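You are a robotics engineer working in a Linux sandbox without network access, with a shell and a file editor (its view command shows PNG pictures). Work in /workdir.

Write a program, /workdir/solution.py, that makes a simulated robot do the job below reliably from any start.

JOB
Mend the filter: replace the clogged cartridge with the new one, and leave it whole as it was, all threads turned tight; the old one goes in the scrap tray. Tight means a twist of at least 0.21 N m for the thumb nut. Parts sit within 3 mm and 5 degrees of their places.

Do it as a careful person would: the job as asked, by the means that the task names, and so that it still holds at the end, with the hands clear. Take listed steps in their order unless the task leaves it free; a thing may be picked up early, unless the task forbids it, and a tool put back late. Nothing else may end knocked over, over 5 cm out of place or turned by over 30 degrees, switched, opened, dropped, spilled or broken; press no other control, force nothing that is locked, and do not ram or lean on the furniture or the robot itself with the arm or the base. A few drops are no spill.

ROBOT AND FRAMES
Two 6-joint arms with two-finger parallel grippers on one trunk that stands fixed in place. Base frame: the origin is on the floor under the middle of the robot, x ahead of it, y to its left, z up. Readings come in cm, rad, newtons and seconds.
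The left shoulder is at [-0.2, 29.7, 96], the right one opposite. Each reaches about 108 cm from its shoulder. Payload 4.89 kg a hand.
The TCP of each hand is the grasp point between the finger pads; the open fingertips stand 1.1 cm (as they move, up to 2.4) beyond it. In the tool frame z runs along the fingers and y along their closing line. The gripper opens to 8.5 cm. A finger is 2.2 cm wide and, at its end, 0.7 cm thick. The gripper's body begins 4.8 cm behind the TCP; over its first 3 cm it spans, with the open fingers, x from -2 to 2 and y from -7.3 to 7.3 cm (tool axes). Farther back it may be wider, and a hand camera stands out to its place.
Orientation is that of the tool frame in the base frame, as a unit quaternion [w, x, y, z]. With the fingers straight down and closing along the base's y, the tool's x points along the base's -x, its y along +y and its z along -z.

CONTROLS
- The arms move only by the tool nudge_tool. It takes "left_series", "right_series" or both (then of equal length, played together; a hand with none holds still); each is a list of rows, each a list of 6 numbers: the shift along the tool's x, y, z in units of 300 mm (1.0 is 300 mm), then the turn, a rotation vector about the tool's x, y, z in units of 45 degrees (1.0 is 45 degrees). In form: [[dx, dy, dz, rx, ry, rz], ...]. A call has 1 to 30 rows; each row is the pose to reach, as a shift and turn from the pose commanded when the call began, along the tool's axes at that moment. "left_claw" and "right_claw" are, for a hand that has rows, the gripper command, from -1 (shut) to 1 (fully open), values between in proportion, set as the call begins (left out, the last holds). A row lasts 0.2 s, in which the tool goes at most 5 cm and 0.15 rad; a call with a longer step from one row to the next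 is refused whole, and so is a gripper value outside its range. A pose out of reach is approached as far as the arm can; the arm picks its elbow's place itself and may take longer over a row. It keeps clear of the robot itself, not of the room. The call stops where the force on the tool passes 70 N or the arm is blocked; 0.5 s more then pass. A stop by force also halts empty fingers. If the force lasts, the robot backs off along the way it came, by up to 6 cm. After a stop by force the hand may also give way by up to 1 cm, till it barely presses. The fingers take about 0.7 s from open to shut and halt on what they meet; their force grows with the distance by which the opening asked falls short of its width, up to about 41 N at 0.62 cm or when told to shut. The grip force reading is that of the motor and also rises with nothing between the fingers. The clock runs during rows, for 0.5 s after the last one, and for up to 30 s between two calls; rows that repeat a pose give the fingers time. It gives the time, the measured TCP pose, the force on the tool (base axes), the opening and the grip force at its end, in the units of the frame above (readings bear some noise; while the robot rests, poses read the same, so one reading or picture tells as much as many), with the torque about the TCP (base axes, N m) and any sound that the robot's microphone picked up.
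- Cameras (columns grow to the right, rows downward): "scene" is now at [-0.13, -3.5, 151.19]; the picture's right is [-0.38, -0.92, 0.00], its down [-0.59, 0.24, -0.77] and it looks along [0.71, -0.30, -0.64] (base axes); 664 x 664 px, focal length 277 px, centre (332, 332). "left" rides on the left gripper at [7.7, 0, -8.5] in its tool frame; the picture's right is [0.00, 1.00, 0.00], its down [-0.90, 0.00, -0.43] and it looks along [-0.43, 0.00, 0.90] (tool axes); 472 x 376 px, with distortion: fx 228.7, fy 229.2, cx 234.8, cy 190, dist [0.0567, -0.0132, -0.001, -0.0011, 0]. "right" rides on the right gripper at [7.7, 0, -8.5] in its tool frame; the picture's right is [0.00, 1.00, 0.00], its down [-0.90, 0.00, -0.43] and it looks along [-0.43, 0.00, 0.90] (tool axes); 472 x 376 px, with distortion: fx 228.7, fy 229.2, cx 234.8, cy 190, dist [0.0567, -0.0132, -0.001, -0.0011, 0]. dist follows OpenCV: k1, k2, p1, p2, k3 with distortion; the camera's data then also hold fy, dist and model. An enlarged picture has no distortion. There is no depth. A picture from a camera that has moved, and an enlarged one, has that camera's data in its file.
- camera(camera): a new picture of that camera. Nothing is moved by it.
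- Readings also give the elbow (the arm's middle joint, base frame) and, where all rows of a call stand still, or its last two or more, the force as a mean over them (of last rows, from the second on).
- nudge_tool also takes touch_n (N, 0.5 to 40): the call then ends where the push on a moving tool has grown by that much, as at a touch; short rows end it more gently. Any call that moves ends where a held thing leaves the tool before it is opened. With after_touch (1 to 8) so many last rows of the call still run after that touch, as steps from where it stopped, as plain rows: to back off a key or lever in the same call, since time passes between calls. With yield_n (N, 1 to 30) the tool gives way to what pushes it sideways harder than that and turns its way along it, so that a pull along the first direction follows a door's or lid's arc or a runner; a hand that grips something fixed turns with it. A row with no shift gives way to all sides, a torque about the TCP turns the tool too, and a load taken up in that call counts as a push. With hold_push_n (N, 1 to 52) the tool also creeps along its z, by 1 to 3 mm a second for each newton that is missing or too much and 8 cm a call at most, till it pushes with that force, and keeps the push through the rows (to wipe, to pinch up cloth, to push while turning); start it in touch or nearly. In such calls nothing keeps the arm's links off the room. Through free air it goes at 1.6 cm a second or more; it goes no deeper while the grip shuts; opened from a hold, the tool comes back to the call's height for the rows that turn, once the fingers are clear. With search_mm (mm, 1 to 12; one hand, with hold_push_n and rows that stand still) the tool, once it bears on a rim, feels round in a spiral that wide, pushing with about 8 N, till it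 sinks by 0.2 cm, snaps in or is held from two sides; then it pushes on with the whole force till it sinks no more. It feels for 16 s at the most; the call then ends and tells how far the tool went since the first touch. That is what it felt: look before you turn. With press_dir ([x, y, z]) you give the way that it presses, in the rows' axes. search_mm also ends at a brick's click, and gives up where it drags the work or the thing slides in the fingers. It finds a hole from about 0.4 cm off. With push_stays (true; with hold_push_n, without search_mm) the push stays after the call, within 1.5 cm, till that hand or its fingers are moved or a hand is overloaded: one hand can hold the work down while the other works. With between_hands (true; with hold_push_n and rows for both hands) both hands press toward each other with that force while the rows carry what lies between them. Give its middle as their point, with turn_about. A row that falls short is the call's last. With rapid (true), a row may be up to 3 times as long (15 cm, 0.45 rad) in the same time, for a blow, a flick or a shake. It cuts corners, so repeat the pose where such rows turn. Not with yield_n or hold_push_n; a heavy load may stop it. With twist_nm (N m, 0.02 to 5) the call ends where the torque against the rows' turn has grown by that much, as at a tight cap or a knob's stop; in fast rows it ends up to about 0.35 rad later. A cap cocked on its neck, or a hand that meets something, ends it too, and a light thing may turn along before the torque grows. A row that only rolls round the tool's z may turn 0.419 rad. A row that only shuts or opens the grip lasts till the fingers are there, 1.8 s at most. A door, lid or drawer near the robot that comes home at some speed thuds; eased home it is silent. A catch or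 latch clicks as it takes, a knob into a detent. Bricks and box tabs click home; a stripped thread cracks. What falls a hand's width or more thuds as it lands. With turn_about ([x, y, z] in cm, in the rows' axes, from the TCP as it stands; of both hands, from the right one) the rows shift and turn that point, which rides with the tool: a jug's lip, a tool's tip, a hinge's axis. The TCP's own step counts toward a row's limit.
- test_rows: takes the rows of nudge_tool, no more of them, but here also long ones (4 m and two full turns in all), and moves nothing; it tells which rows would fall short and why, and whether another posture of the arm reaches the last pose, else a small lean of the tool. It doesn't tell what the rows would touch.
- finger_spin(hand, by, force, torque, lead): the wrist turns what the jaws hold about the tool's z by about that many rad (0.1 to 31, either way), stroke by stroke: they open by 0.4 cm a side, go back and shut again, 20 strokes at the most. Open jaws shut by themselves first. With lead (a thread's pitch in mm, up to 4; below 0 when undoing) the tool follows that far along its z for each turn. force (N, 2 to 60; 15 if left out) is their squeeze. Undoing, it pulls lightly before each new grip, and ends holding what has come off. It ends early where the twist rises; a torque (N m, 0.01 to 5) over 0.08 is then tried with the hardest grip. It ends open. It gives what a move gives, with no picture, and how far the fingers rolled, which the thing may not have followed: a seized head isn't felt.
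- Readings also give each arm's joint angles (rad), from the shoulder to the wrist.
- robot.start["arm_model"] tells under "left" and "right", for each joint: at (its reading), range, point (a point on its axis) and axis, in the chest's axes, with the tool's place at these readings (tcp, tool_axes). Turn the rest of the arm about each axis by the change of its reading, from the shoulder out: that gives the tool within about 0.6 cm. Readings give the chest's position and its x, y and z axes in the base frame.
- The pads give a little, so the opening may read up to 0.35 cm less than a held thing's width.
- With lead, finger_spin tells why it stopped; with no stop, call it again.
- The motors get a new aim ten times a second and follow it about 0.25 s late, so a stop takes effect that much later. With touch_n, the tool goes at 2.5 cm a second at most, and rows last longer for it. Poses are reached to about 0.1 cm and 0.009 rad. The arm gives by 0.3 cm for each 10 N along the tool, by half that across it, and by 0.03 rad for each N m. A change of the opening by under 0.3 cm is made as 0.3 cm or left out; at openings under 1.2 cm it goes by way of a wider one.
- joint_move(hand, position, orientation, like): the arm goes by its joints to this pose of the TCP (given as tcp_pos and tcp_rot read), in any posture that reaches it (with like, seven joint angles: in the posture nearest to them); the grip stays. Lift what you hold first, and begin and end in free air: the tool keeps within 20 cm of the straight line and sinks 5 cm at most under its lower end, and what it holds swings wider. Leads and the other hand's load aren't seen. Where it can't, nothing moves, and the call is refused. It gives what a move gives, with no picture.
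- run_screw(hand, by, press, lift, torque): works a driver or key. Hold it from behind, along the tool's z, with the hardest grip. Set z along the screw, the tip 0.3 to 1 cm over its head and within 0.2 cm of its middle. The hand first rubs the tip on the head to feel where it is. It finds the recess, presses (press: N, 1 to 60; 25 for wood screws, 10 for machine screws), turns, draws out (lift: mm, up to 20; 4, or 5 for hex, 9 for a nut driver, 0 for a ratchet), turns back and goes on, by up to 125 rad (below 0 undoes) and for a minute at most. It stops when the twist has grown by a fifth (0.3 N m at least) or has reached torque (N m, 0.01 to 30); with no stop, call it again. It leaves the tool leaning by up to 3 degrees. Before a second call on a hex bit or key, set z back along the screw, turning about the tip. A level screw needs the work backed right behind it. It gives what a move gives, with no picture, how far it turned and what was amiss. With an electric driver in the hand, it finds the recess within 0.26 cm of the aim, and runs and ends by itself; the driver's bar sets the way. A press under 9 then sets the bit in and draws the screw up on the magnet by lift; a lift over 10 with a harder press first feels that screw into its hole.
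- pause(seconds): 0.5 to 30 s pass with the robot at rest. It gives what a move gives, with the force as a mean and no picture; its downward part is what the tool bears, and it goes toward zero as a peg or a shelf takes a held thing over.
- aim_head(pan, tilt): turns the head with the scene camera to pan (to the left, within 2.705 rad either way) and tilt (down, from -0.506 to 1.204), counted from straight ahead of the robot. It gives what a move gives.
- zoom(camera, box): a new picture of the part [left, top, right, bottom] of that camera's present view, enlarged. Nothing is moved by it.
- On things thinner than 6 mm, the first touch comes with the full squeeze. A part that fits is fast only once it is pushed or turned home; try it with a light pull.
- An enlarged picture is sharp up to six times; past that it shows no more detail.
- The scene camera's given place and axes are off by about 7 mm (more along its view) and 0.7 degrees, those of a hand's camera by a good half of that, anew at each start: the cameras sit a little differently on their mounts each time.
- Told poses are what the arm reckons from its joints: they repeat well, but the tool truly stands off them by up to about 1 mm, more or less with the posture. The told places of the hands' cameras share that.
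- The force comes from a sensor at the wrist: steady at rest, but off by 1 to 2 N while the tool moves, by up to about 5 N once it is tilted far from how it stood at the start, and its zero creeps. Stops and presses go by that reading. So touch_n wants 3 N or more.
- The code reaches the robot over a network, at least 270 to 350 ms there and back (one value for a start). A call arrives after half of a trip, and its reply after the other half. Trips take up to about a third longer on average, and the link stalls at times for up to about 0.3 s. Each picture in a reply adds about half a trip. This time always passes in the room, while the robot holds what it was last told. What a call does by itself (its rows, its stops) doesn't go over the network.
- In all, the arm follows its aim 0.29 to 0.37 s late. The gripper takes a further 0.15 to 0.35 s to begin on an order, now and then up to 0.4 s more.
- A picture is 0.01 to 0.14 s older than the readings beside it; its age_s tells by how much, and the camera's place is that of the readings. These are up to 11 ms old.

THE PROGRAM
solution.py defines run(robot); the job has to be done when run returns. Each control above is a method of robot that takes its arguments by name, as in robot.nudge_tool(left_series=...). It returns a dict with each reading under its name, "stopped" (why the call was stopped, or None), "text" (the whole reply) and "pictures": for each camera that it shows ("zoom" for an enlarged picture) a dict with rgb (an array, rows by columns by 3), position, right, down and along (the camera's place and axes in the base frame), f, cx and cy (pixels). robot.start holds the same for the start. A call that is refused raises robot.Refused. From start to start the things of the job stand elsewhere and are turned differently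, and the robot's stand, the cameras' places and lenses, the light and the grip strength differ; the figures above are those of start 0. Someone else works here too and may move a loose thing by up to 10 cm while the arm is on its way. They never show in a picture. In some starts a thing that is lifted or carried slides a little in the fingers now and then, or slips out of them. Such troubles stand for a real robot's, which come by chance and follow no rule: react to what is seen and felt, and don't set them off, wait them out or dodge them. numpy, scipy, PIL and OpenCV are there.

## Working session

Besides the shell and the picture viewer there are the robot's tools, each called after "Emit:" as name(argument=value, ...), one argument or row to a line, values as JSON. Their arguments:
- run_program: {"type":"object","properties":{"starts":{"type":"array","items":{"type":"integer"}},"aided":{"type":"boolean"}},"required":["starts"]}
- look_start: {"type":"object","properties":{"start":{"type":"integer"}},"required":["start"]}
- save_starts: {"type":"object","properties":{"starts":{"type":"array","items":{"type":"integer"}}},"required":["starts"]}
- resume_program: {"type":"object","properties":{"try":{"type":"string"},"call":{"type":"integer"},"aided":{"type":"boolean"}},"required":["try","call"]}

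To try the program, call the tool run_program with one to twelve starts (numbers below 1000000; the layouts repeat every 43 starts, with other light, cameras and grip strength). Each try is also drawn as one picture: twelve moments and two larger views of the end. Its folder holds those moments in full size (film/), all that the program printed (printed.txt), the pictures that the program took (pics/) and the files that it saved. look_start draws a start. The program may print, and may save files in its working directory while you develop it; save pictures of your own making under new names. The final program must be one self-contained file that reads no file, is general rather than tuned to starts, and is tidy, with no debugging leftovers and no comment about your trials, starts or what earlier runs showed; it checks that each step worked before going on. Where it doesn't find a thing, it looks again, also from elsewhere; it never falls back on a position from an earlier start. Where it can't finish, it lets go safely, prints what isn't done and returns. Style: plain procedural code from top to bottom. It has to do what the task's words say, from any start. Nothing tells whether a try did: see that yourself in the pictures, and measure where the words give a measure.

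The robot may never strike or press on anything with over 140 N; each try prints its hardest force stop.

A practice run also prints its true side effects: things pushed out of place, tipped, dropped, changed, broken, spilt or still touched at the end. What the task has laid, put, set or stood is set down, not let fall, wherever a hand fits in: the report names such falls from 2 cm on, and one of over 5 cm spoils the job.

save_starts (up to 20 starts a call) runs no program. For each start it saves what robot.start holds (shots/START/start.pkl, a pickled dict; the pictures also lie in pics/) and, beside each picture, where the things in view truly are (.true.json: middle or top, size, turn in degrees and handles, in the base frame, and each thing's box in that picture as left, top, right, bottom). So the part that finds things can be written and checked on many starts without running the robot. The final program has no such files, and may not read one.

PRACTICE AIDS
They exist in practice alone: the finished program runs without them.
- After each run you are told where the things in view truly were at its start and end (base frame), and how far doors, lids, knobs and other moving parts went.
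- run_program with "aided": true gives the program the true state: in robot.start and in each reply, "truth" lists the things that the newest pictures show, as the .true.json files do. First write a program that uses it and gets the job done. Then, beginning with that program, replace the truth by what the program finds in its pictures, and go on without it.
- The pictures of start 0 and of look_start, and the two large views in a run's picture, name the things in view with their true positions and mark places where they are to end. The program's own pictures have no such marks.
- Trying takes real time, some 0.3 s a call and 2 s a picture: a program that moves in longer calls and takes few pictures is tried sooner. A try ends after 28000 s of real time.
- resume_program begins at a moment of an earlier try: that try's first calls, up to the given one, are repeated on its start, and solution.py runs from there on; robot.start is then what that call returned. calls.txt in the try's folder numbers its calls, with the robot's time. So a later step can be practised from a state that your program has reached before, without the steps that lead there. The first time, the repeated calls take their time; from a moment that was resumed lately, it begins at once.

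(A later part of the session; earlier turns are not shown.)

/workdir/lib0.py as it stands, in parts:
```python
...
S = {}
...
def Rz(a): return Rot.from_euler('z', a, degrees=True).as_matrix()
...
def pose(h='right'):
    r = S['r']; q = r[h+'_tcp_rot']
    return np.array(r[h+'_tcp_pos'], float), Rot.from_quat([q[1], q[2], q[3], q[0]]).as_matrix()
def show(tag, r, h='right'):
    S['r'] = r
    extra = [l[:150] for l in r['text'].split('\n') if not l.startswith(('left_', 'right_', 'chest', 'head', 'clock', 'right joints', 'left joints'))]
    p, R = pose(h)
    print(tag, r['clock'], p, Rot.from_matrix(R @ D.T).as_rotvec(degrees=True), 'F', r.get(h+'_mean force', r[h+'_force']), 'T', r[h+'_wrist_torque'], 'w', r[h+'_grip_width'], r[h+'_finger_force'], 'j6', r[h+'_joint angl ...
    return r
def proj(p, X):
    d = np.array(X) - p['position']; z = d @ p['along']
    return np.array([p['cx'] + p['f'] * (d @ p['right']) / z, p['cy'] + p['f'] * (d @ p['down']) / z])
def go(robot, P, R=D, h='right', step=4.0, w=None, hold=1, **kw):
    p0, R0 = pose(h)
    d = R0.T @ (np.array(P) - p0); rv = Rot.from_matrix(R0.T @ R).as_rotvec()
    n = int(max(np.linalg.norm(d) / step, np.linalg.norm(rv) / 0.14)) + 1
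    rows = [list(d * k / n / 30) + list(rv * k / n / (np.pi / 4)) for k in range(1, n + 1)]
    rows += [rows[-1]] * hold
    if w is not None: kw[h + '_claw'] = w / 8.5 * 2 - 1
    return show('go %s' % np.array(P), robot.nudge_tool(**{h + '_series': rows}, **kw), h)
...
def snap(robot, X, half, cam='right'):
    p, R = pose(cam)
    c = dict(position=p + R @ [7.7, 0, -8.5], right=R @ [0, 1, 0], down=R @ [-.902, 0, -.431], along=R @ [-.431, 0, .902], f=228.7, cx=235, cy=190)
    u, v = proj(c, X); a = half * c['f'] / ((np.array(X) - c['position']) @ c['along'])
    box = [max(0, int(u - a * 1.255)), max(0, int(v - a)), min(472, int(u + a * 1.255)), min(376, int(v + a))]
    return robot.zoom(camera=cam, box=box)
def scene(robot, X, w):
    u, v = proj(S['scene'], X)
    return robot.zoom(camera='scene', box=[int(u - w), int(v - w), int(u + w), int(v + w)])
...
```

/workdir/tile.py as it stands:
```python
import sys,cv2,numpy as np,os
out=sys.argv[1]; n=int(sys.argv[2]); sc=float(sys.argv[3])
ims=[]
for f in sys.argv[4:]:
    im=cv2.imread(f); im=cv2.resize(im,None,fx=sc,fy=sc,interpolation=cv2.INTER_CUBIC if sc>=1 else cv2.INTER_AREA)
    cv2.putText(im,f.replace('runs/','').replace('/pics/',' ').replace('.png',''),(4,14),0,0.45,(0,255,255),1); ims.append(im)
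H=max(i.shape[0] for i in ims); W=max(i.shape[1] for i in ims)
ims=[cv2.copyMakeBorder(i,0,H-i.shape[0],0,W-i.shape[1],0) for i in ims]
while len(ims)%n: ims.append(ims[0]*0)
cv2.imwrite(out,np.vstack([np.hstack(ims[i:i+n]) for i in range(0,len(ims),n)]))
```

View /workdir/v/a.png

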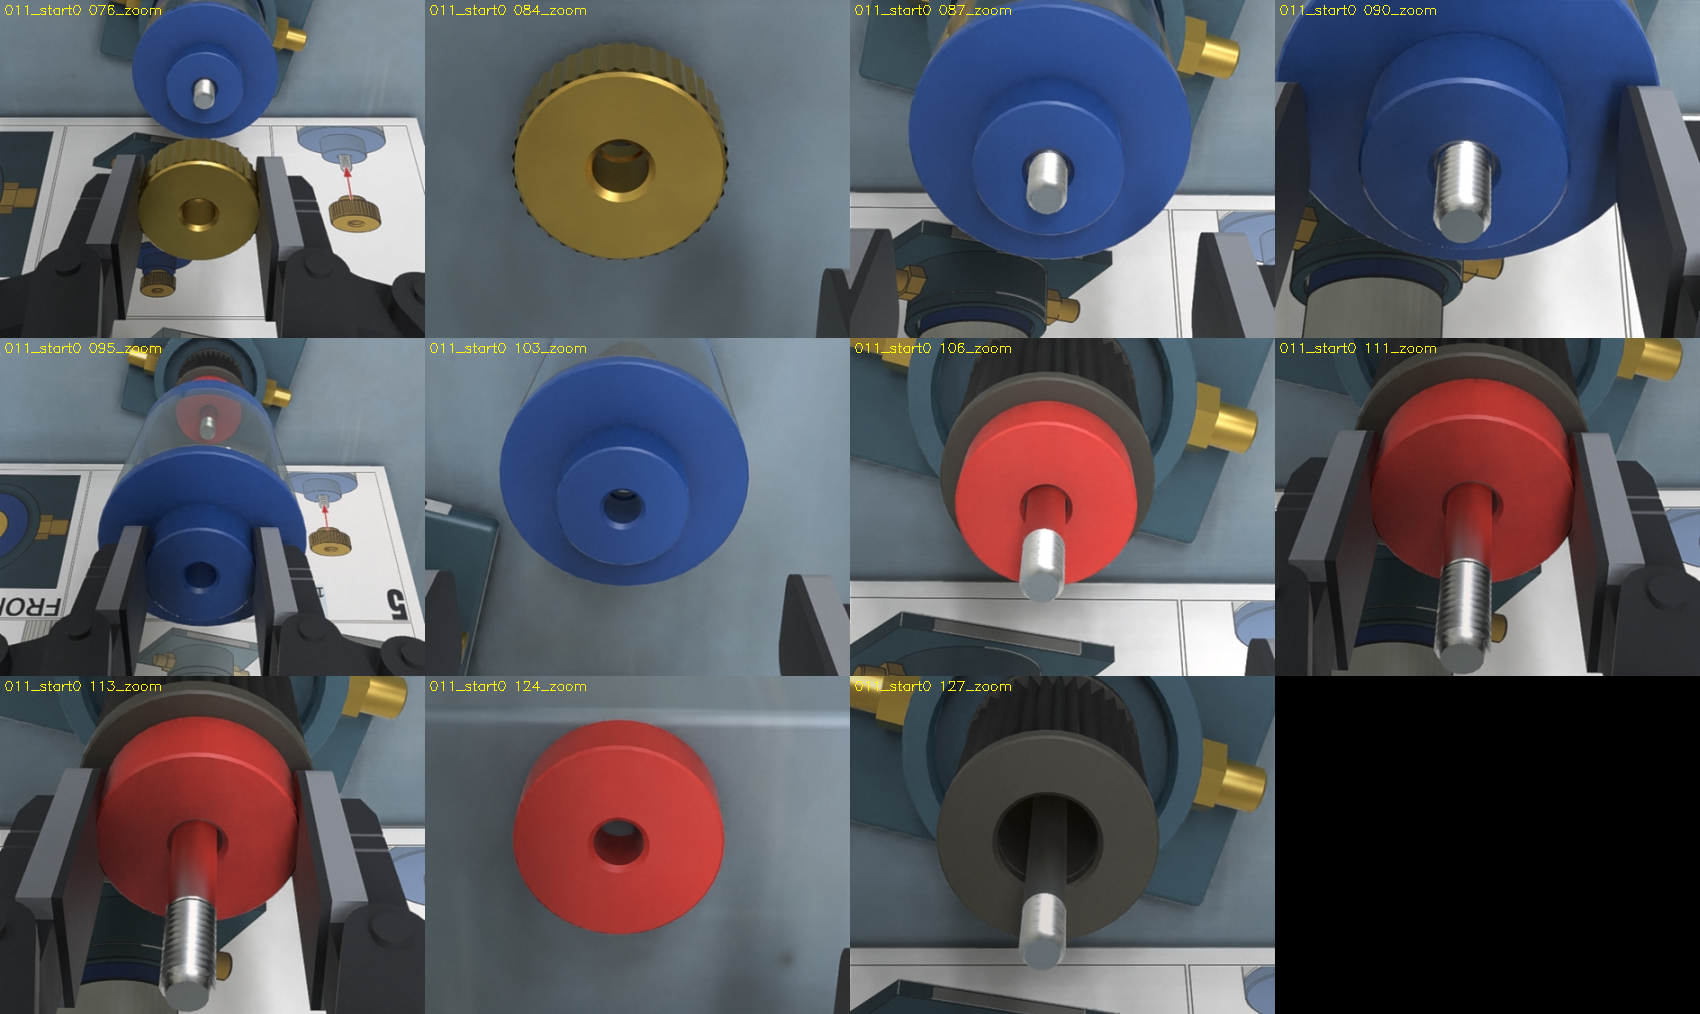

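View /workdir/v/b.png

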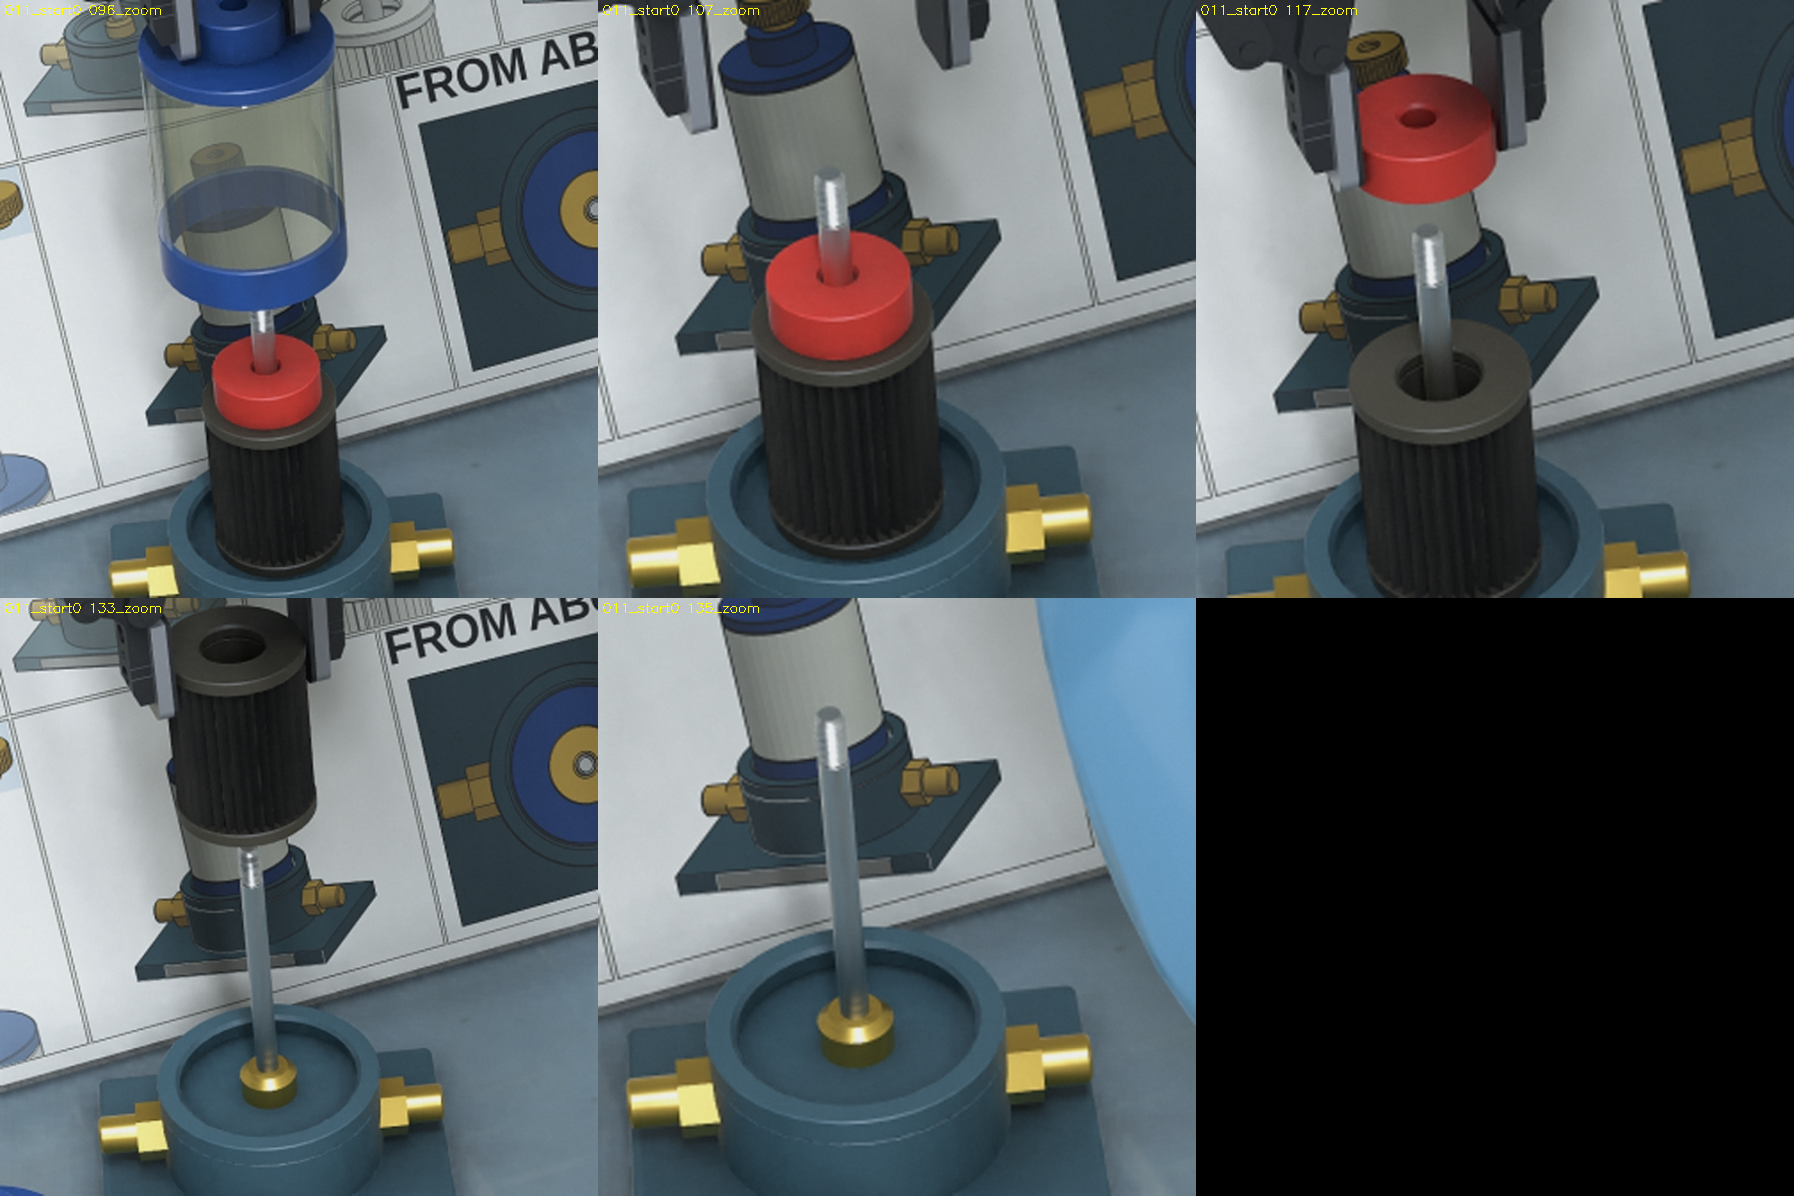

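```bash
cd /workdir; cat lib0.py > solution.py; cat >> solution.py <<'E'
import json, pickle
def run(robot):
    S['r'] = r = robot.start
    out = {}; T = {}
    def keep(k, r):
        out[k] = list(r['pictures'].values())[0]
        for t in r.get('truth', []):
            if 'centre' in t: T[t['name']] = t
    import io, contextlib
    with contextlib.redirect_stdout(io.StringIO()):
        go(robot, [48, 42, 118], h='left', hold=0)
        go(robot, [60, -50, 118], hold=2)
        robot.aim_head(pan=-0.28, tilt=0.68)
        keep('S', robot.zoom(camera='scene', box=[172, 172, 492, 492]))
        keep('H1', robot.camera(camera='right'))
        go(robot, [60, -10, 118], hold=2)
        keep('H2', robot.camera(camera='right'))
    pickle.dump((out, T, r['arm_model']), open('survey.pkl', 'wb'))
E
```

```text
(no output)
```

Emit:
run_program(
  starts=[85,82,67],
  aided=true,
)

```text
start 85: the program ran to its end; ended at 12 s after 7 calls; force stops 0; side effects: none; picture: runs/012_start85/film.png
truly, at the start (base frame, cm): filter base middle [81.5, -24.5, 81.7], turned -112.0 degrees; new cartridge middle [88.8, -36.4, 76.4], turned 3.0 degrees; seal ring middle [81.5, -24.5, 85.3], turned -112.0 degrees; filter bowl middle [81.5, -24.5, 83.0], turned -112.0 degrees; thumb nut middle [81.5, -24.5, 89.0], turned -112.0 degrees; clogged cartridge middle [81.5, -24.5, 81.3], turned -112.0 degrees; scrap tray top [89.3, 15.5, 74.4], turned -89.0 degrees; cartridge board middle [82.0, -48.1, 75.0], turned -79.0 degrees
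truly, at the end (base frame, cm): filter base middle [81.5, -24.5, 81.7], turned -112.0 degrees; new cartridge middle [88.8, -36.4, 76.4], turned 3.0 degrees; seal ring middle [81.5, -24.5, 85.3], turned -112.0 degrees; filter bowl middle [81.5, -24.5, 83.0], turned -112.0 degrees; thumb nut middle [81.5, -24.5, 89.0], turned -112.0 degrees; clogged cartridge middle [81.5, -24.5, 81.3], turned -112.0 degrees; scrap tray top [89.3, 15.5, 74.4], turned -89.0 degrees

start 82: the program ran to its end; ended at 12 s after 7 calls; force stops 0; side effects: none; picture: runs/012_start82/film.png
truly, at the start (base frame, cm): filter base middle [90.4, -39.0, 81.7], turned -91.0 degrees; new cartridge middle [79.8, -57.3, 76.3], turned 105.0 degrees; seal ring middle [90.4, -39.0, 85.3], turned -91.0 degrees; filter bowl middle [90.4, -39.0, 83.0], turned -91.0 degrees; thumb nut middle [90.4, -39.0, 89.0], turned -91.0 degrees; clogged cartridge middle [90.4, -39.0, 81.3], turned -91.0 degrees; scrap tray top [87.6, 0.2, 74.4], turned -81.0 degrees
truly, at the end (base frame, cm): filter base middle [90.4, -39.0, 81.7], turned -91.0 degrees; new cartridge middle [79.8, -57.3, 76.3], turned 105.0 degrees; seal ring middle [90.4, -39.0, 85.3], turned -91.0 degrees; filter bowl middle [90.4, -39.0, 83.0], turned -91.0 degrees; thumb nut middle [90.4, -39.0, 89.0], turned -91.0 degrees; clogged cartridge middle [90.4, -39.0, 81.3], turned -91.0 degrees; scrap tray top [87.6, 0.2, 74.4], turned -81.0 degrees

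start 67: the program ran to its end; ended at 12 s after 7 calls; force stops 0; side effects: none; picture: runs/012_start67/film.png
truly, at the start (base frame, cm): filter base middle [82.7, -26.9, 81.7], turned -40.0 degrees; new cartridge middle [93.6, -55.9, 76.4], turned 82.0 degrees; seal ring middle [82.7, -26.9, 85.3], turned -40.0 degrees; filter bowl middle [82.7, -26.9, 83.0], turned -40.0 degrees; thumb nut middle [82.7, -26.9, 89.0], turned -40.0 degrees; clogged cartridge middle [82.7, -26.9, 81.3], turned -40.0 degrees; scrap tray top [83.8, 2.3, 74.4], turned -56.0 degrees
truly, at the end (base frame, cm): filter base middle [82.7, -26.9, 81.7], turned -40.0 degrees; new cartridge middle [93.6, -55.9, 76.4], turned 82.0 degrees; seal ring middle [82.7, -26.9, 85.3], turned -40.0 degrees; filter bowl middle [82.7, -26.9, 83.0], turned -40.0 degrees; thumb nut middle [82.7, -26.9, 89.0], turned -40.0 degrees; clogged cartridge middle [82.7, -26.9, 81.3], turned -40.0 degrees; scrap tray top [83.8, 2.3, 74.4], turned -56.0 degrees
```

```bash
cd /workdir; ls runs runs/012*; python3 tile.py v/a.png 3 1 runs/01[234]*/pics/*zoom.png;  python3 tile.py v/b.png 4 1 $(ls runs/01[234]*/pics/*right.png | grep -v 000_)
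```

```text
runs:
004_start0
005_start0
006_start0
007_start0
008_start0
009_start0
010_start0
011_start0
012_start67
012_start82
012_start85

runs/012_start67:
calls.txt
film
film.png
pics
printed.txt
solution.py
survey.pkl

runs/012_start82:
calls.txt
film
film.png
pics
printed.txt
solution.py
survey.pkl

runs/012_start85:
calls.txt
film
film.png
pics
printed.txt
solution.py
survey.pkl
```

View /workdir/v/a.png

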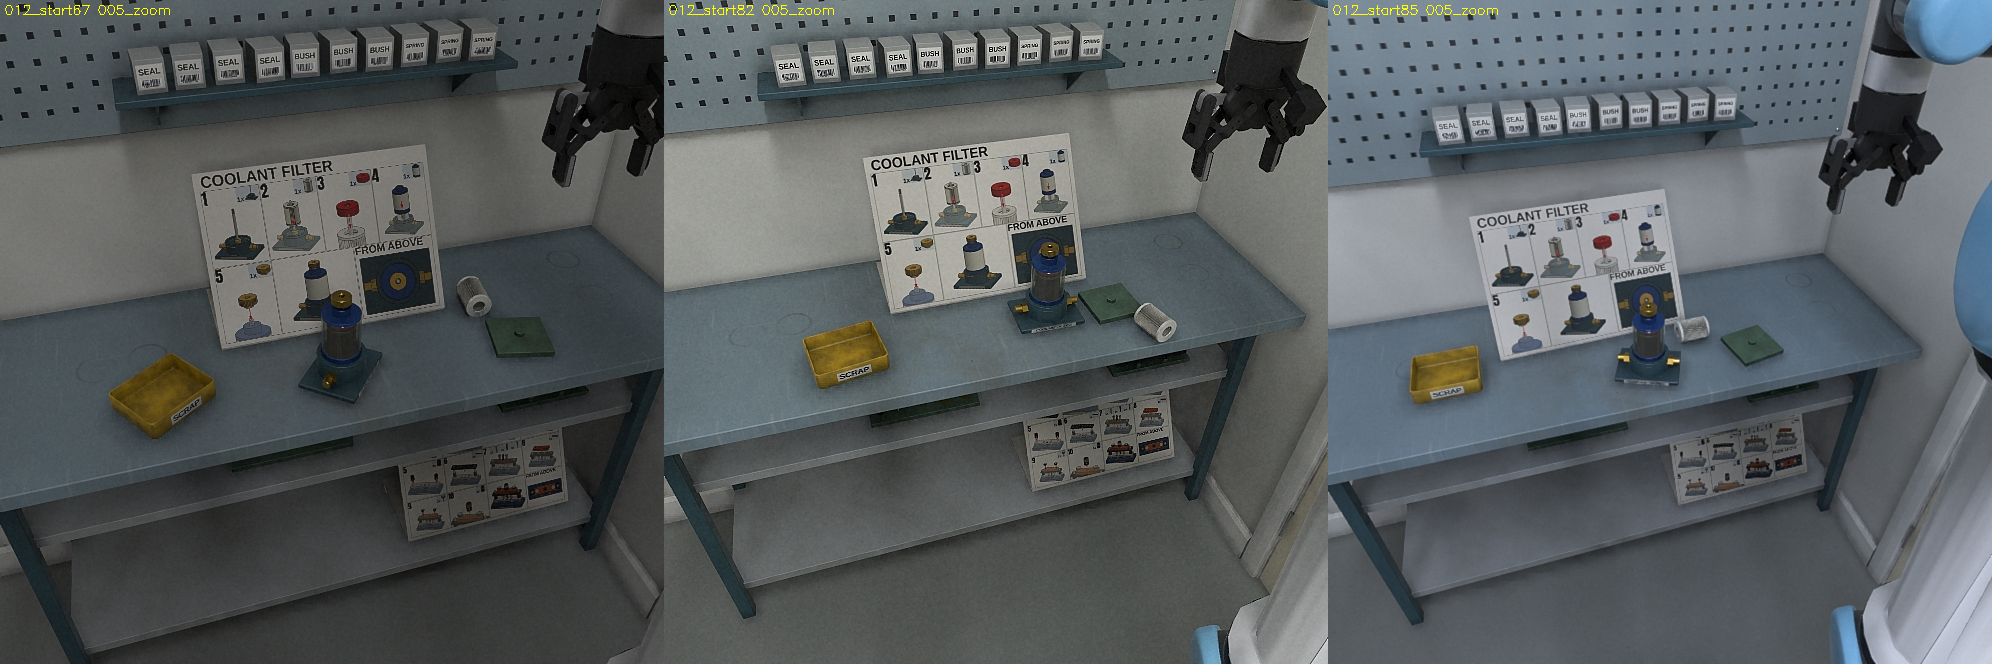

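View /workdir/v/b.png

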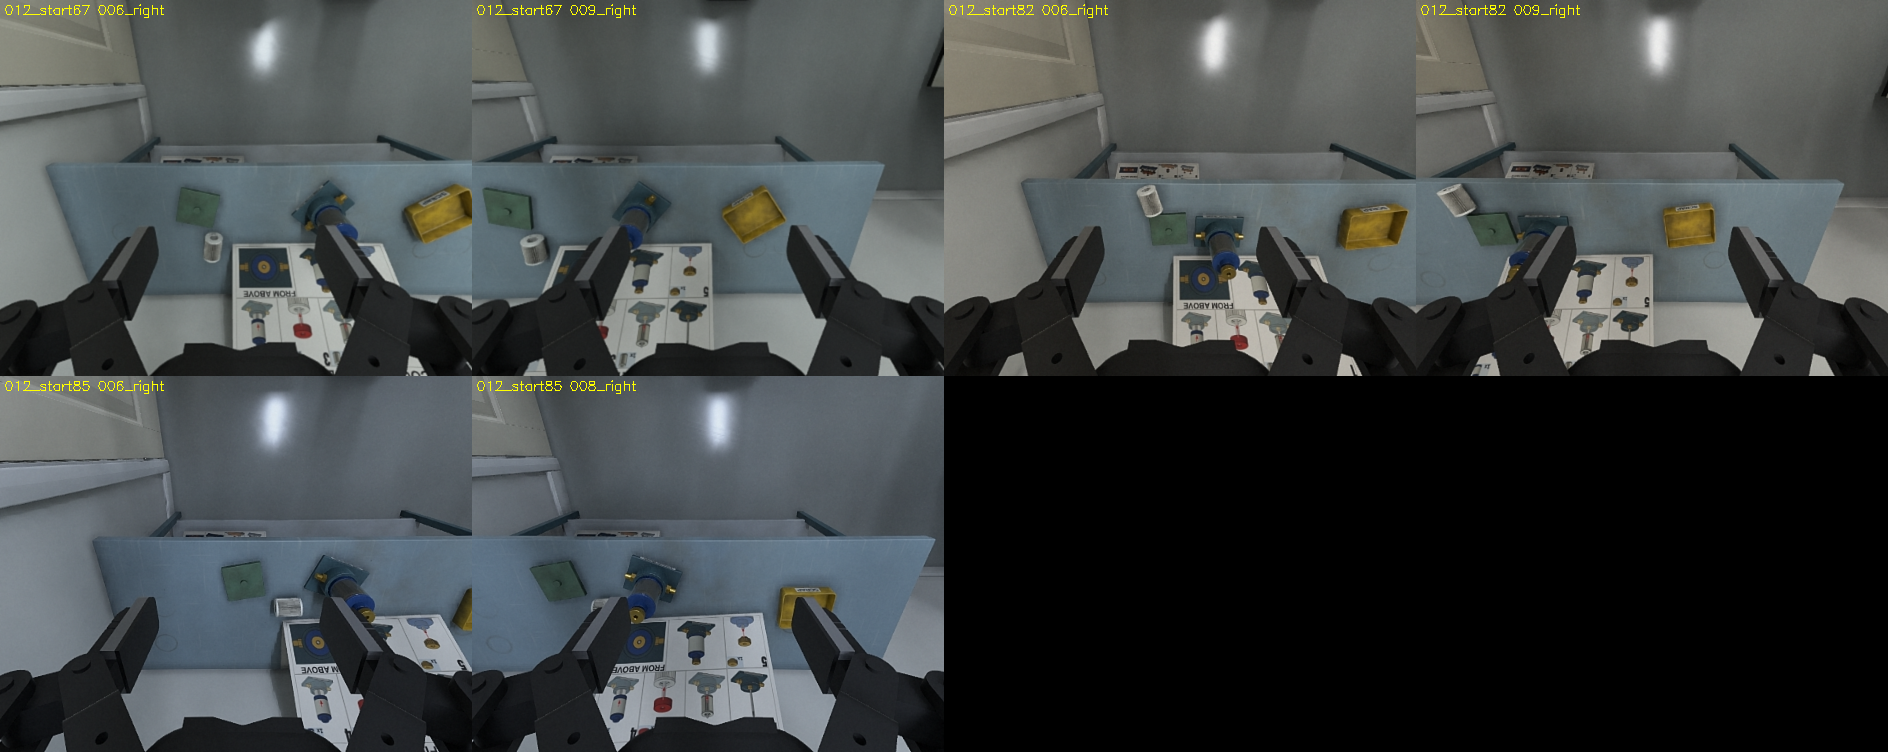

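```bash
cd /workdir; cat > lib1.py <<'E'
C = {}
def mv(robot, P, R=D, h='right', step=4.0, w=None, hold=2, quiet=False, **kw):
    if h not in C: C[h] = pose(h)
    p0, R0 = C[h]
    d = R0.T @ (np.array(P) - p0); rv = Rot.from_matrix(R0.T @ R).as_rotvec()
    n = int(max(np.linalg.norm(d) / step, np.linalg.norm(rv) / 0.14)) + 1
    rows = [list(d * k / n / 30) + list(rv * k / n / (np.pi / 4)) for k in range(1, n + 1)]
    rows += [rows[-1]] * hold
    if w is not None: kw[h + '_claw'] = w / 8.5 * 2 - 1
    r = robot.nudge_tool(**{h + '_series': rows}, **kw)
    S['r'] = r
    p, Rm = pose(h)
    C[h] = (np.array(P, float), R) if not r['stopped'] else (p, R)
    if not quiet: print('mv', np.array(P), r['clock'], 'err', p - P, Rot.from_matrix(Rm @ R.T).as_rotvec(degrees=True), 'F', r.get(h+'_mean force', r[h+'_force']), r['stopped'])
    return r
E
cat lib0.py lib1.py > solution.py; cat >> solution.py <<'E'
def run(robot):
    S['r'] = r = robot.start; S['scene'] = r['pictures']['scene']
    F = np.array([79.9, -26.8, 0])
    mv(robot, F + [0, 0, 100]); mv(robot, F + [0, 0, 100], hold=4)
    mv(robot, F + [0, 0, 95])
    for d in (0.03, 0.06, 0.09, 0.12, 0.09, 0.06, 0.03, 0): mv(robot, F + [d, d, 95])
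    mv(robot, F + [0, 0, 95], Rz(90) @ D); mv(robot, F + [0, 0, 95], Rz(-80) @ D); mv(robot, F + [0, 0, 95])
    mv(robot, F + [0, 0, 94], step=0.3); mv(robot, F + [0, 0, 93], step=0.3)
    mv(robot, F + [0, 0, 96], w=0, hold=6)
    mv(robot, F + [0, 0, 91], step=0.2, touch_n=4)
    show('p', robot.pause(seconds=0.5)); print(C)
    mv(robot, F + [0, 0, 96])
    mv(robot, F + [0, 0, 91], step=0.5, touch_n=4)
    show('p', robot.pause(seconds=0.5))
    mv(robot, F + [0, 0, 100])
    for rows in ([[-1, 0, 0, 0, 0, 0]], [[0, 0, -0.1, 0, 0, 2], [0, 0, -0.1, 0, 0, 3.99]], [[0.3, 0, -0.1, 0, 1, 0], [0.3, 0.3, 0.3, 0, 1, 0]], [[0, 2, 0, 0, 0, 0], [0, 0, 0, 0, 0, 0]]):
        t = robot.test_rows(right_series=rows); print(t)
    mv(robot, [60, -25, 105], Rz(90) @ D)
    scene(robot, [60, -25, 112], 55)
E
```

```text
(no output)
```

Emit:
run_program(
  starts=[0],
)

```text
start 0: the program ran to its end; ended at 59 s after 29 calls; force stops 0; side effects: none; picture: runs/013_start0/film.png
truly, at the start (base frame, cm): filter base middle [79.9, -26.8, 81.7], turned -105.0 degrees; new cartridge middle [78.1, -55.9, 78.5], turned 3.0 degrees; seal ring middle [79.9, -26.8, 85.3], turned -105.0 degrees; filter bowl middle [79.9, -26.8, 83.0], turned -105.0 degrees; thumb nut middle [79.9, -26.8, 89.0], turned -105.0 degrees; clogged cartridge middle [79.9, -26.8, 81.3], turned -105.0 degrees; scrap tray top [85.3, 4.5, 74.4], turned -110.0 degrees; cartridge board middle [73.9, -57.4, 75.0], turned -91.0 degrees; scrap tray middle [85.3, 4.5, 75.7], turned -110.0 degrees
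truly, at the end (base frame, cm): filter base middle [79.9, -26.8, 81.7], turned -105.0 degrees; new cartridge middle [78.1, -55.9, 78.5], turned 3.0 degrees; seal ring middle [79.9, -26.8, 85.3], turned -105.0 degrees; filter bowl middle [79.9, -26.8, 83.0], turned -105.0 degrees; thumb nut middle [79.9, -26.8, 89.0], turned -105.0 degrees; clogged cartridge middle [79.9, -26.8, 81.3], turned -105.0 degrees; scrap tray top [85.3, 4.5, 74.4], turned -110.0 degrees; scrap tray middle [85.3, 4.5, 75.7], turned -110.0 degrees; coolant filter leaflet middle [97.9, -32.2, 87.3], turned -89.0 degrees; spares carton middle [102.8, -27.8, 118.5], turned -94.0 degrees
 1.24] [-0.11  0.11  0.11] F [-0.3, -0.3, 1.1] stopped in row 21 (right hand): the force on the tool changed by as much as was asked; the commanded pose now lies on the row's line, as far along as the tool got
p 45.7 [ 79.89 -26.81  92.25] [-0.11  0.11  0.11] F [-0.01, -0.23, 0.48] T [0.04, 0.0, 0.0] w 0.0 32.5 j6 0.023 
{'right': (array([ 79.89, -26.81,  92.24]), array([[-1.,  0.,  0.],
       [ 0.,  1.,  0.],
       [ 0.,  0., -1.]]))}
mv [ 79.9 -26.8  96. ] 47.2 err [ 0.   -0.02  0.  ] [-0.11  0.11  0.11] F [-0.05, 0.04, -0.2] None
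mv [ 79.9 -26.8  91. ] 50.2 err [-0.01 -0.02  1.24] [-0.11  0.11  0.11] F [0.3, 0.1, 0.3] stopped in row 11 (right hand): the force on the tool changed by as much as was asked; the commanded pose now lies on the row's line, as far along as the tool got
p 51.5 [ 79.89 -26.82  92.24] [-0.11  0.11  0.11] F [0.1, -0.1, 0.18] T [0.07, 0.03, 0.01] w 0.0 32.5 j6 0.023 
mv [ 79.9 -26.8 100. ] 53.3 err [-0.01  0.07  0.04] [-0.11  0.11  0.11] F [-0.37, -0.28, 0.54] None
{'stopped': None, 'text': 'right hand would fall short: row 1 (row 1: joint 3 at its end (1 is at the shoulder); short by 17.5 cm and 0.0 rad; no clear posture reaches the last pose from here)', 'right hand would fall short': 'row 1 (row 1: joint 3 at its end (1 is at the shoulder); short by 17.5 cm and 0.0 rad; no clear posture reaches the last pose from here)', 'pictures': {}}
{'stopped': None, 'text': 'right hand would fall short: row 2 (row 2: joint 6 at its end (1 is at the shoulder); short by 0.1 cm and 0.105 rad; no clear posture reaches the last pose from here; it does with the tool turned by [0.262, 0.0, 0.0] rad about the base axes)', 'right hand would fall short': 'row 2 (row 2: joint 6 at its end (1 is at the shoulder); short by 0.1 cm and 0.105 rad; no clear posture reaches the last pose from here; it does with the tool turned by [0.262, 0.0, 0.0] rad about the base axes)', 'pictures': {}}
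{'stopped': None, 'text': 'every row is in reach', 'every row is in reach': '', 'pictures': {}}
{'stopped': None, 'text': 'right hand would fall short: row 1, 2 (row 1: joint 3 at its end (1 is at the shoulder); short by 27.6 cm and 0.0 rad; another posture of the arm reaches the last pose)', 'right hand would fall short': 'row 1, 2 (row 1: joint 3 at its end (1 is at the shoulder); short by 27.6 cm and 0.0 rad; another posture of the arm reaches the last pose)', 'pictures': {}}
mv [ 60 -25 105] 58.5 err [-0.03  0.01  0.  ] [-0.08  0.08  0.  ] F [-0.2, -0.12, -0.14] None
```

```bash
cd /workdir; head -14 runs/013_start0/printed.txt; ls runs/013_start0/pics; cp runs/013_start0/pics/*zoom.png v/a.png
```

```text
mv [ 79.9 -26.8 100. ] 3.4 err [ 0.    0.02 -0.06] [-0.11  0.   -0.11] F [0.46, 0.11, 0.18] None
mv [ 79.9 -26.8 100. ] 5.4 err [ 0.    0.01 -0.07] [-0.11  0.   -0.11] F [-0.03, -0.26, -0.08] None
mv [ 79.9 -26.8  95. ] 7.1 err [-0.01  0.01 -0.02] [-0.11  0.   -0.11] F [0.24, -0.43, -0.05] None
mv [ 79.93 -26.77  95.  ] 8.7 err [-0.05 -0.02 -0.02] [-0.11  0.   -0.11] F [0.02, -0.42, 0.25] None
mv [ 79.96 -26.74  95.  ] 10.2 err [-0.05  0.05 -0.01] [-0.11  0.   -0.11] F [-0.17, -0.56, -0.4] None
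mv [ 79.99 -26.71  95.  ] 11.8 err [-0.08  0.01 -0.01] [-0.11  0.   -0.11] F [-0.28, -0.59, -0.47] None
mv [ 80.02 -26.68  95.  ] 13.4 err [-0.11 -0.02 -0.01] [-0.11  0.   -0.11] F [-0.23, -0.59, -0.45] None
mv [ 79.99 -26.71  95.  ] 14.9 err [-0.08  0.01 -0.01] [-0.11  0.   -0.11] F [-0.26, -0.6, -0.46] None
mv [ 79.96 -26.74  95.  ] 16.5 err [-0.05  0.04 -0.01] [-0.11  0.   -0.11] F [-0.27, -0.6, -0.45] None
mv [ 79.93 -26.77  95.  ] 18.1 err [-0.04 -0.03 -0.02] [-0.11  0.   -0.11] F [-0.36, -0.49, -0.2] None
mv [ 79.9 -26.8  95. ] 19.6 err [-0.01  0.01 -0.02] [-0.11  0.   -0.11] F [-0.43, -0.49, -0.18] None
mv [ 79.9 -26.8  95. ] 23.4 err [-0.01  0.    0.  ] [ 0.08  0.24 -0.16] F [0.5, -0.29, -0.36] None
mv [ 79.9 -26.8  95. ] 29.1 err [-0.04 -0.01 -0.04] [-0.16 -0.01  0.14] F [0.35, -0.25, 0.08] None
mv [ 79.9 -26.8  95. ] 32.5 err [-0.03  0.   -0.01] [0.23 0.   0.11] F [0.23, -0.22, -0.15] None
000_left.json
000_left.png
000_right.json
000_right.png
000_scene.json
000_scene.png
038_zoom.json
038_zoom.png
```

View /workdir/v/a.png

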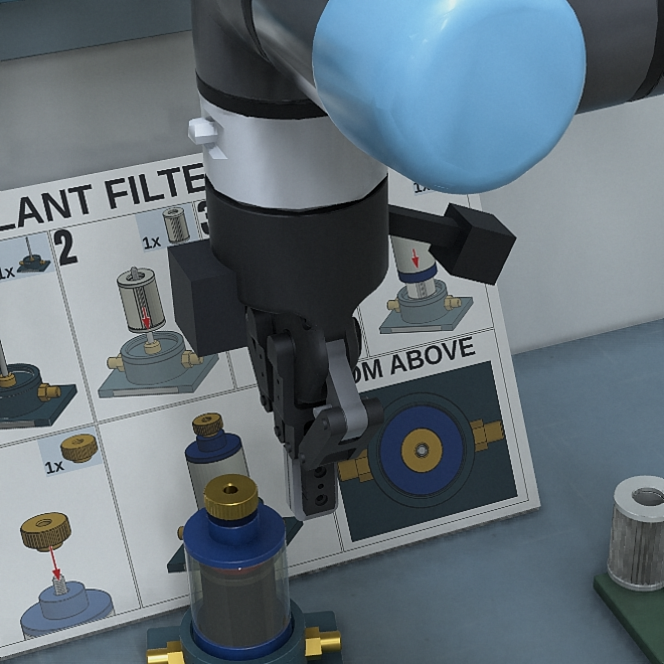

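```bash
cd /workdir; cat lib0.py lib1.py > solution.py; cat >> solution.py <<'E'
import json, pickle
def run(robot):
    S['r'] = r = robot.start
    out = {}; T = {}; TCP = {}
    def keep(k, r):
        out[k] = list(r['pictures'].values())[0]; TCP[k] = pose()
        for t in r.get('truth', []):
            if 'centre' in t: T[t['name']] = t
    q = dict(quiet=True)
    mv(robot, [48, 42, 118], h='left', hold=0, **q)
    mv(robot, [72, -52, 118], **q)
    robot.aim_head(pan=-0.28, tilt=0.68)
    keep('S', robot.zoom(camera='scene', box=[172, 172, 492, 492]))
    keep('H1', robot.camera(camera='right'))
    F = np.array(T['thumb nut']['centre']); F[2] = 0
    u, v = proj(out['S'], F + [15, 0, 88]) * 320 / 664 + 172
    keep('L', robot.zoom(camera='scene', box=[int(u - 40), int(v - 40), int(u + 40), int(v + 40)]))
    mv(robot, [72, -14, 118], **q)
    keep('H2', robot.camera(camera='right'))
    rng = np.random.default_rng(); G = F + np.r_[rng.normal(0, 0.5, 2), 0]
    mv(robot, G + [-6, 0, 104], **q)
    keep('N0', snap(robot, G + [0, 0, 89], 6))
    for k, a in enumerate((-100, 0, 100)):
        mv(robot, F + [0, 0, 94], Rz(a) @ D, **q)
        keep('N%d' % (k + 1), snap(robot, F + [0, 0, 89.9], 3))
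    mv(robot, F + [-6, 0, 104], **q)
    Cc = np.array(T['new cartridge']['centre'])
    for k, dy in enumerate((8, -8)):
        P = np.array([Cc[0] + 2, Cc[1] + dy, 100]); d = P[:2] - [6, -42]; P[:2] = [6, -42] + d * min(1, 84 / np.linalg.norm(d))
        mv(robot, P, **q)
        keep('C%d' % k, snap(robot, Cc, 8))
    pickle.dump((out, T, TCP), open('survey.pkl', 'wb'))
E
```

```text
(no output)
```

Emit:
run_program(
  starts=[85,82,67,46],
  aided=true,
)

```text
start 85: the program ran to its end; ended at 39 s after 21 calls; force stops 0; side effects: none; picture: runs/014_start85/film.png
truly, at the start (base frame, cm): filter base middle [81.5, -24.5, 81.7], turned -112.0 degrees; new cartridge middle [88.8, -36.4, 76.4], turned 3.0 degrees; seal ring middle [81.5, -24.5, 85.3], turned -112.0 degrees; filter bowl middle [81.5, -24.5, 83.0], turned -112.0 degrees; thumb nut middle [81.5, -24.5, 89.0], turned -112.0 degrees; clogged cartridge middle [81.5, -24.5, 81.3], turned -112.0 degrees; scrap tray top [89.3, 15.5, 74.4], turned -89.0 degrees; cartridge board middle [82.0, -48.1, 75.0], turned -79.0 degrees
truly, at the end (base frame, cm): filter base middle [81.5, -24.5, 81.7], turned -112.0 degrees; new cartridge middle [88.8, -36.4, 76.4], turned 3.0 degrees; seal ring middle [81.5, -24.5, 85.3], turned -112.0 degrees; filter bowl middle [81.5, -24.5, 83.0], turned -112.0 degrees; thumb nut middle [81.5, -24.5, 89.0], turned -112.0 degrees; clogged cartridge middle [81.5, -24.5, 81.3], turned -112.0 degrees; scrap tray top [89.3, 15.5, 74.4], turned -89.0 degrees; cartridge board middle [82.0, -48.1, 75.0], turned -79.0 degrees; coolant filter leaflet middle [102.9, -15.4, 87.3], turned -87.0 degrees; spares carton middle [107.8, -17.8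, 118.5], turned -94.0 degrees

start 82: the program ran to its end; ended at 39 s after 21 calls; force stops 0; side effects: none; picture: runs/014_start82/film.png
truly, at the start (base frame, cm): filter base middle [90.4, -39.0, 81.7], turned -91.0 degrees; new cartridge middle [79.8, -57.3, 76.3], turned 105.0 degrees; seal ring middle [90.4, -39.0, 85.3], turned -91.0 degrees; filter bowl middle [90.4, -39.0, 83.0], turned -91.0 degrees; thumb nut middle [90.4, -39.0, 89.0], turned -91.0 degrees; clogged cartridge middle [90.4, -39.0, 81.3], turned -91.0 degrees; scrap tray top [87.6, 0.2, 74.4], turned -81.0 degrees
truly, at the end (base frame, cm): filter base middle [90.4, -39.0, 81.7], turned -91.0 degrees; new cartridge middle [79.8, -57.3, 76.3], turned 105.0 degrees; seal ring middle [90.4, -39.0, 85.3], turned -91.0 degrees; filter bowl middle [90.4, -39.0, 83.0], turned -91.0 degrees; thumb nut middle [90.4, -39.0, 89.0], turned -91.0 degrees; clogged cartridge middle [90.4, -39.0, 81.3], turned -91.0 degrees; scrap tray top [87.6, 0.2, 74.4], turned -81.0 degrees; cartridge board middle [89.7, -52.8, 75.0], turned -86.0 degrees

start 67: the program ran to its end; ended at 40 s after 21 calls; force stops 0; side effects: none; picture: runs/014_start67/film.png
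truly, at the start (base frame, cm): filter base middle [82.7, -26.9, 81.7], turned -40.0 degrees; new cartridge middle [93.6, -55.9, 76.4], turned 82.0 degrees; seal ring middle [82.7, -26.9, 85.3], turned -40.0 degrees; filter bowl middle [82.7, -26.9, 83.0], turned -40.0 degrees; thumb nut middle [82.7, -26.9, 89.0], turned -40.0 degrees; clogged cartridge middle [82.7, -26.9, 81.3], turned -40.0 degrees; scrap tray top [83.8, 2.3, 74.4], turned -56.0 degrees
truly, at the end (base frame, cm): filter base middle [82.7, -26.9, 81.7], turned -40.0 degrees; new cartridge middle [93.6, -55.9, 76.4], turned 82.0 degrees; filter bowl middle [82.7, -26.9, 83.0], turned -40.0 degrees; thumb nut middle [82.7, -26.9, 89.0], turned -40.0 degrees; clogged cartridge middle [82.7, -26.9, 81.3], turned -40.0 degrees; scrap tray top [83.8, 2.3, 74.4], turned -56.0 degrees; cartridge board middle [82.3, -59.6, 75.0], turned -104.0 degrees; coolant filter leaflet middle [103.7, -29.5, 87.3], turned -90.0 degrees; spares carton middle [107.8, -27.8, 118.5], turned -94.0 degrees

start 46: the program ran to its end; ended at 39 s after 21 calls; force stops 0; side effects: none; picture: runs/014_start46/film.png
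truly, at the start (base frame, cm): filter base middle [85.7, -26.2, 81.7], turned -94.0 degrees; new cartridge middle [86.7, -52.4, 77.8], turned 111.0 degrees; seal ring middle [85.7, -26.2, 85.3], turned -94.0 degrees; filter bowl middle [85.7, -26.2, 83.0], turned -94.0 degrees; thumb nut middle [85.7, -26.2, 89.0], turned -94.0 degrees; clogged cartridge middle [85.7, -26.2, 81.3], turned -94.0 degrees; scrap tray top [85.8, 10.6, 74.4], turned -63.0 degrees
truly, at the end (base frame, cm): filter base middle [85.7, -26.2, 81.7], turned -94.0 degrees; new cartridge middle [86.7, -52.4, 77.8], turned 111.0 degrees; seal ring middle [85.7, -26.2, 85.3], turned -94.0 degrees; filter bowl middle [85.7, -26.2, 83.0], turned -94.0 degrees; thumb nut middle [85.7, -26.2, 89.0], turned -94.0 degrees; clogged cartridge middle [85.7, -26.2, 81.3], turned -94.0 degrees; scrap tray top [85.8, 10.6, 74.4], turned -63.0 degrees; cartridge board middle [82.4, -43.3, 75.0], turned -114.0 degrees; coolant filter leaflet middle [103.5, -22.1, 87.3], turned -89.0 degrees
```

```bash
cd /workdir; cat > vs.py <<'E'
import pickle,glob,sys,cv2,numpy as np
def load():
    out={}
    for f in sorted(glob.glob('runs/*/survey.pkl')):
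        d=pickle.load(open(f,'rb'))
        if 'C0' in d[0]: out[int(f.split('start')[1].split('/')[0])]=d
    return out
def grid(ims,n,name,sc=1):
    ims=[cv2.resize(i,None,fx=sc,fy=sc,interpolation=cv2.INTER_AREA) for i in ims]
    H=max(i.shape[0] for i in ims); W=max(i.shape[1] for i in ims)
    ims=[cv2.copyMakeBorder(i,0,H-i.shape[0],0,W-i.shape[1],0) for i in ims]
    while len(ims)%n: ims.append(ims[0]*0)
    cv2.imwrite(name,np.vstack([np.hstack(ims[i:i+n]) for i in range(0,len(ims),n)])[...,::-1])
def lab(im,t):
    im=np.ascontiguousarray(im).copy(); cv2.putText(im,str(t),(4,20),0,0.7,(255,255,0),2); return im
if __name__=='__main__':
    A=load(); ims=[]
    for s,(o,T,_) in A.items():
        print(s,T.get('coolant filter leaflet'),T.get('spares carton',{}).get('centre'))
        ims+=[lab(o[k]['rgb'],f'{s} {k}') for k in ('H1','H2','N0','N1','C0','C1')]
    grid(ims,6,'v/a.png',0.7)
E
python3 vs.py
```

```text
46 {'name': 'coolant filter leaflet', 'centre': [103.5, -22.1, 87.3], 'size': [42.0, 19.3, 26.5], 'yaw': -89.0, 'tilt': 0, 'foot_top_z': [74.0, 100.5]} [107.8, -17.8, 118.5]
67 {'name': 'coolant filter leaflet', 'centre': [103.7, -29.5, 87.3], 'size': [42.0, 19.3, 26.5], 'yaw': -90.0, 'tilt': 0, 'foot_top_z': [74.0, 100.5]} [107.8, -27.8, 118.5]
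82 {'name': 'coolant filter leaflet', 'centre': [108.7, -30.3, 87.3], 'size': [42.0, 19.3, 26.5], 'yaw': -89.0, 'tilt': 0, 'foot_top_z': [74.0, 100.5]} [112.8, -22.8, 118.5]
85 {'name': 'coolant filter leaflet', 'centre': [102.9, -15.4, 87.3], 'size': [42.0, 19.3, 26.5], 'yaw': -87.0, 'tilt': 0, 'foot_top_z': [74.0, 100.5]} [107.8, -17.8, 118.5]
```

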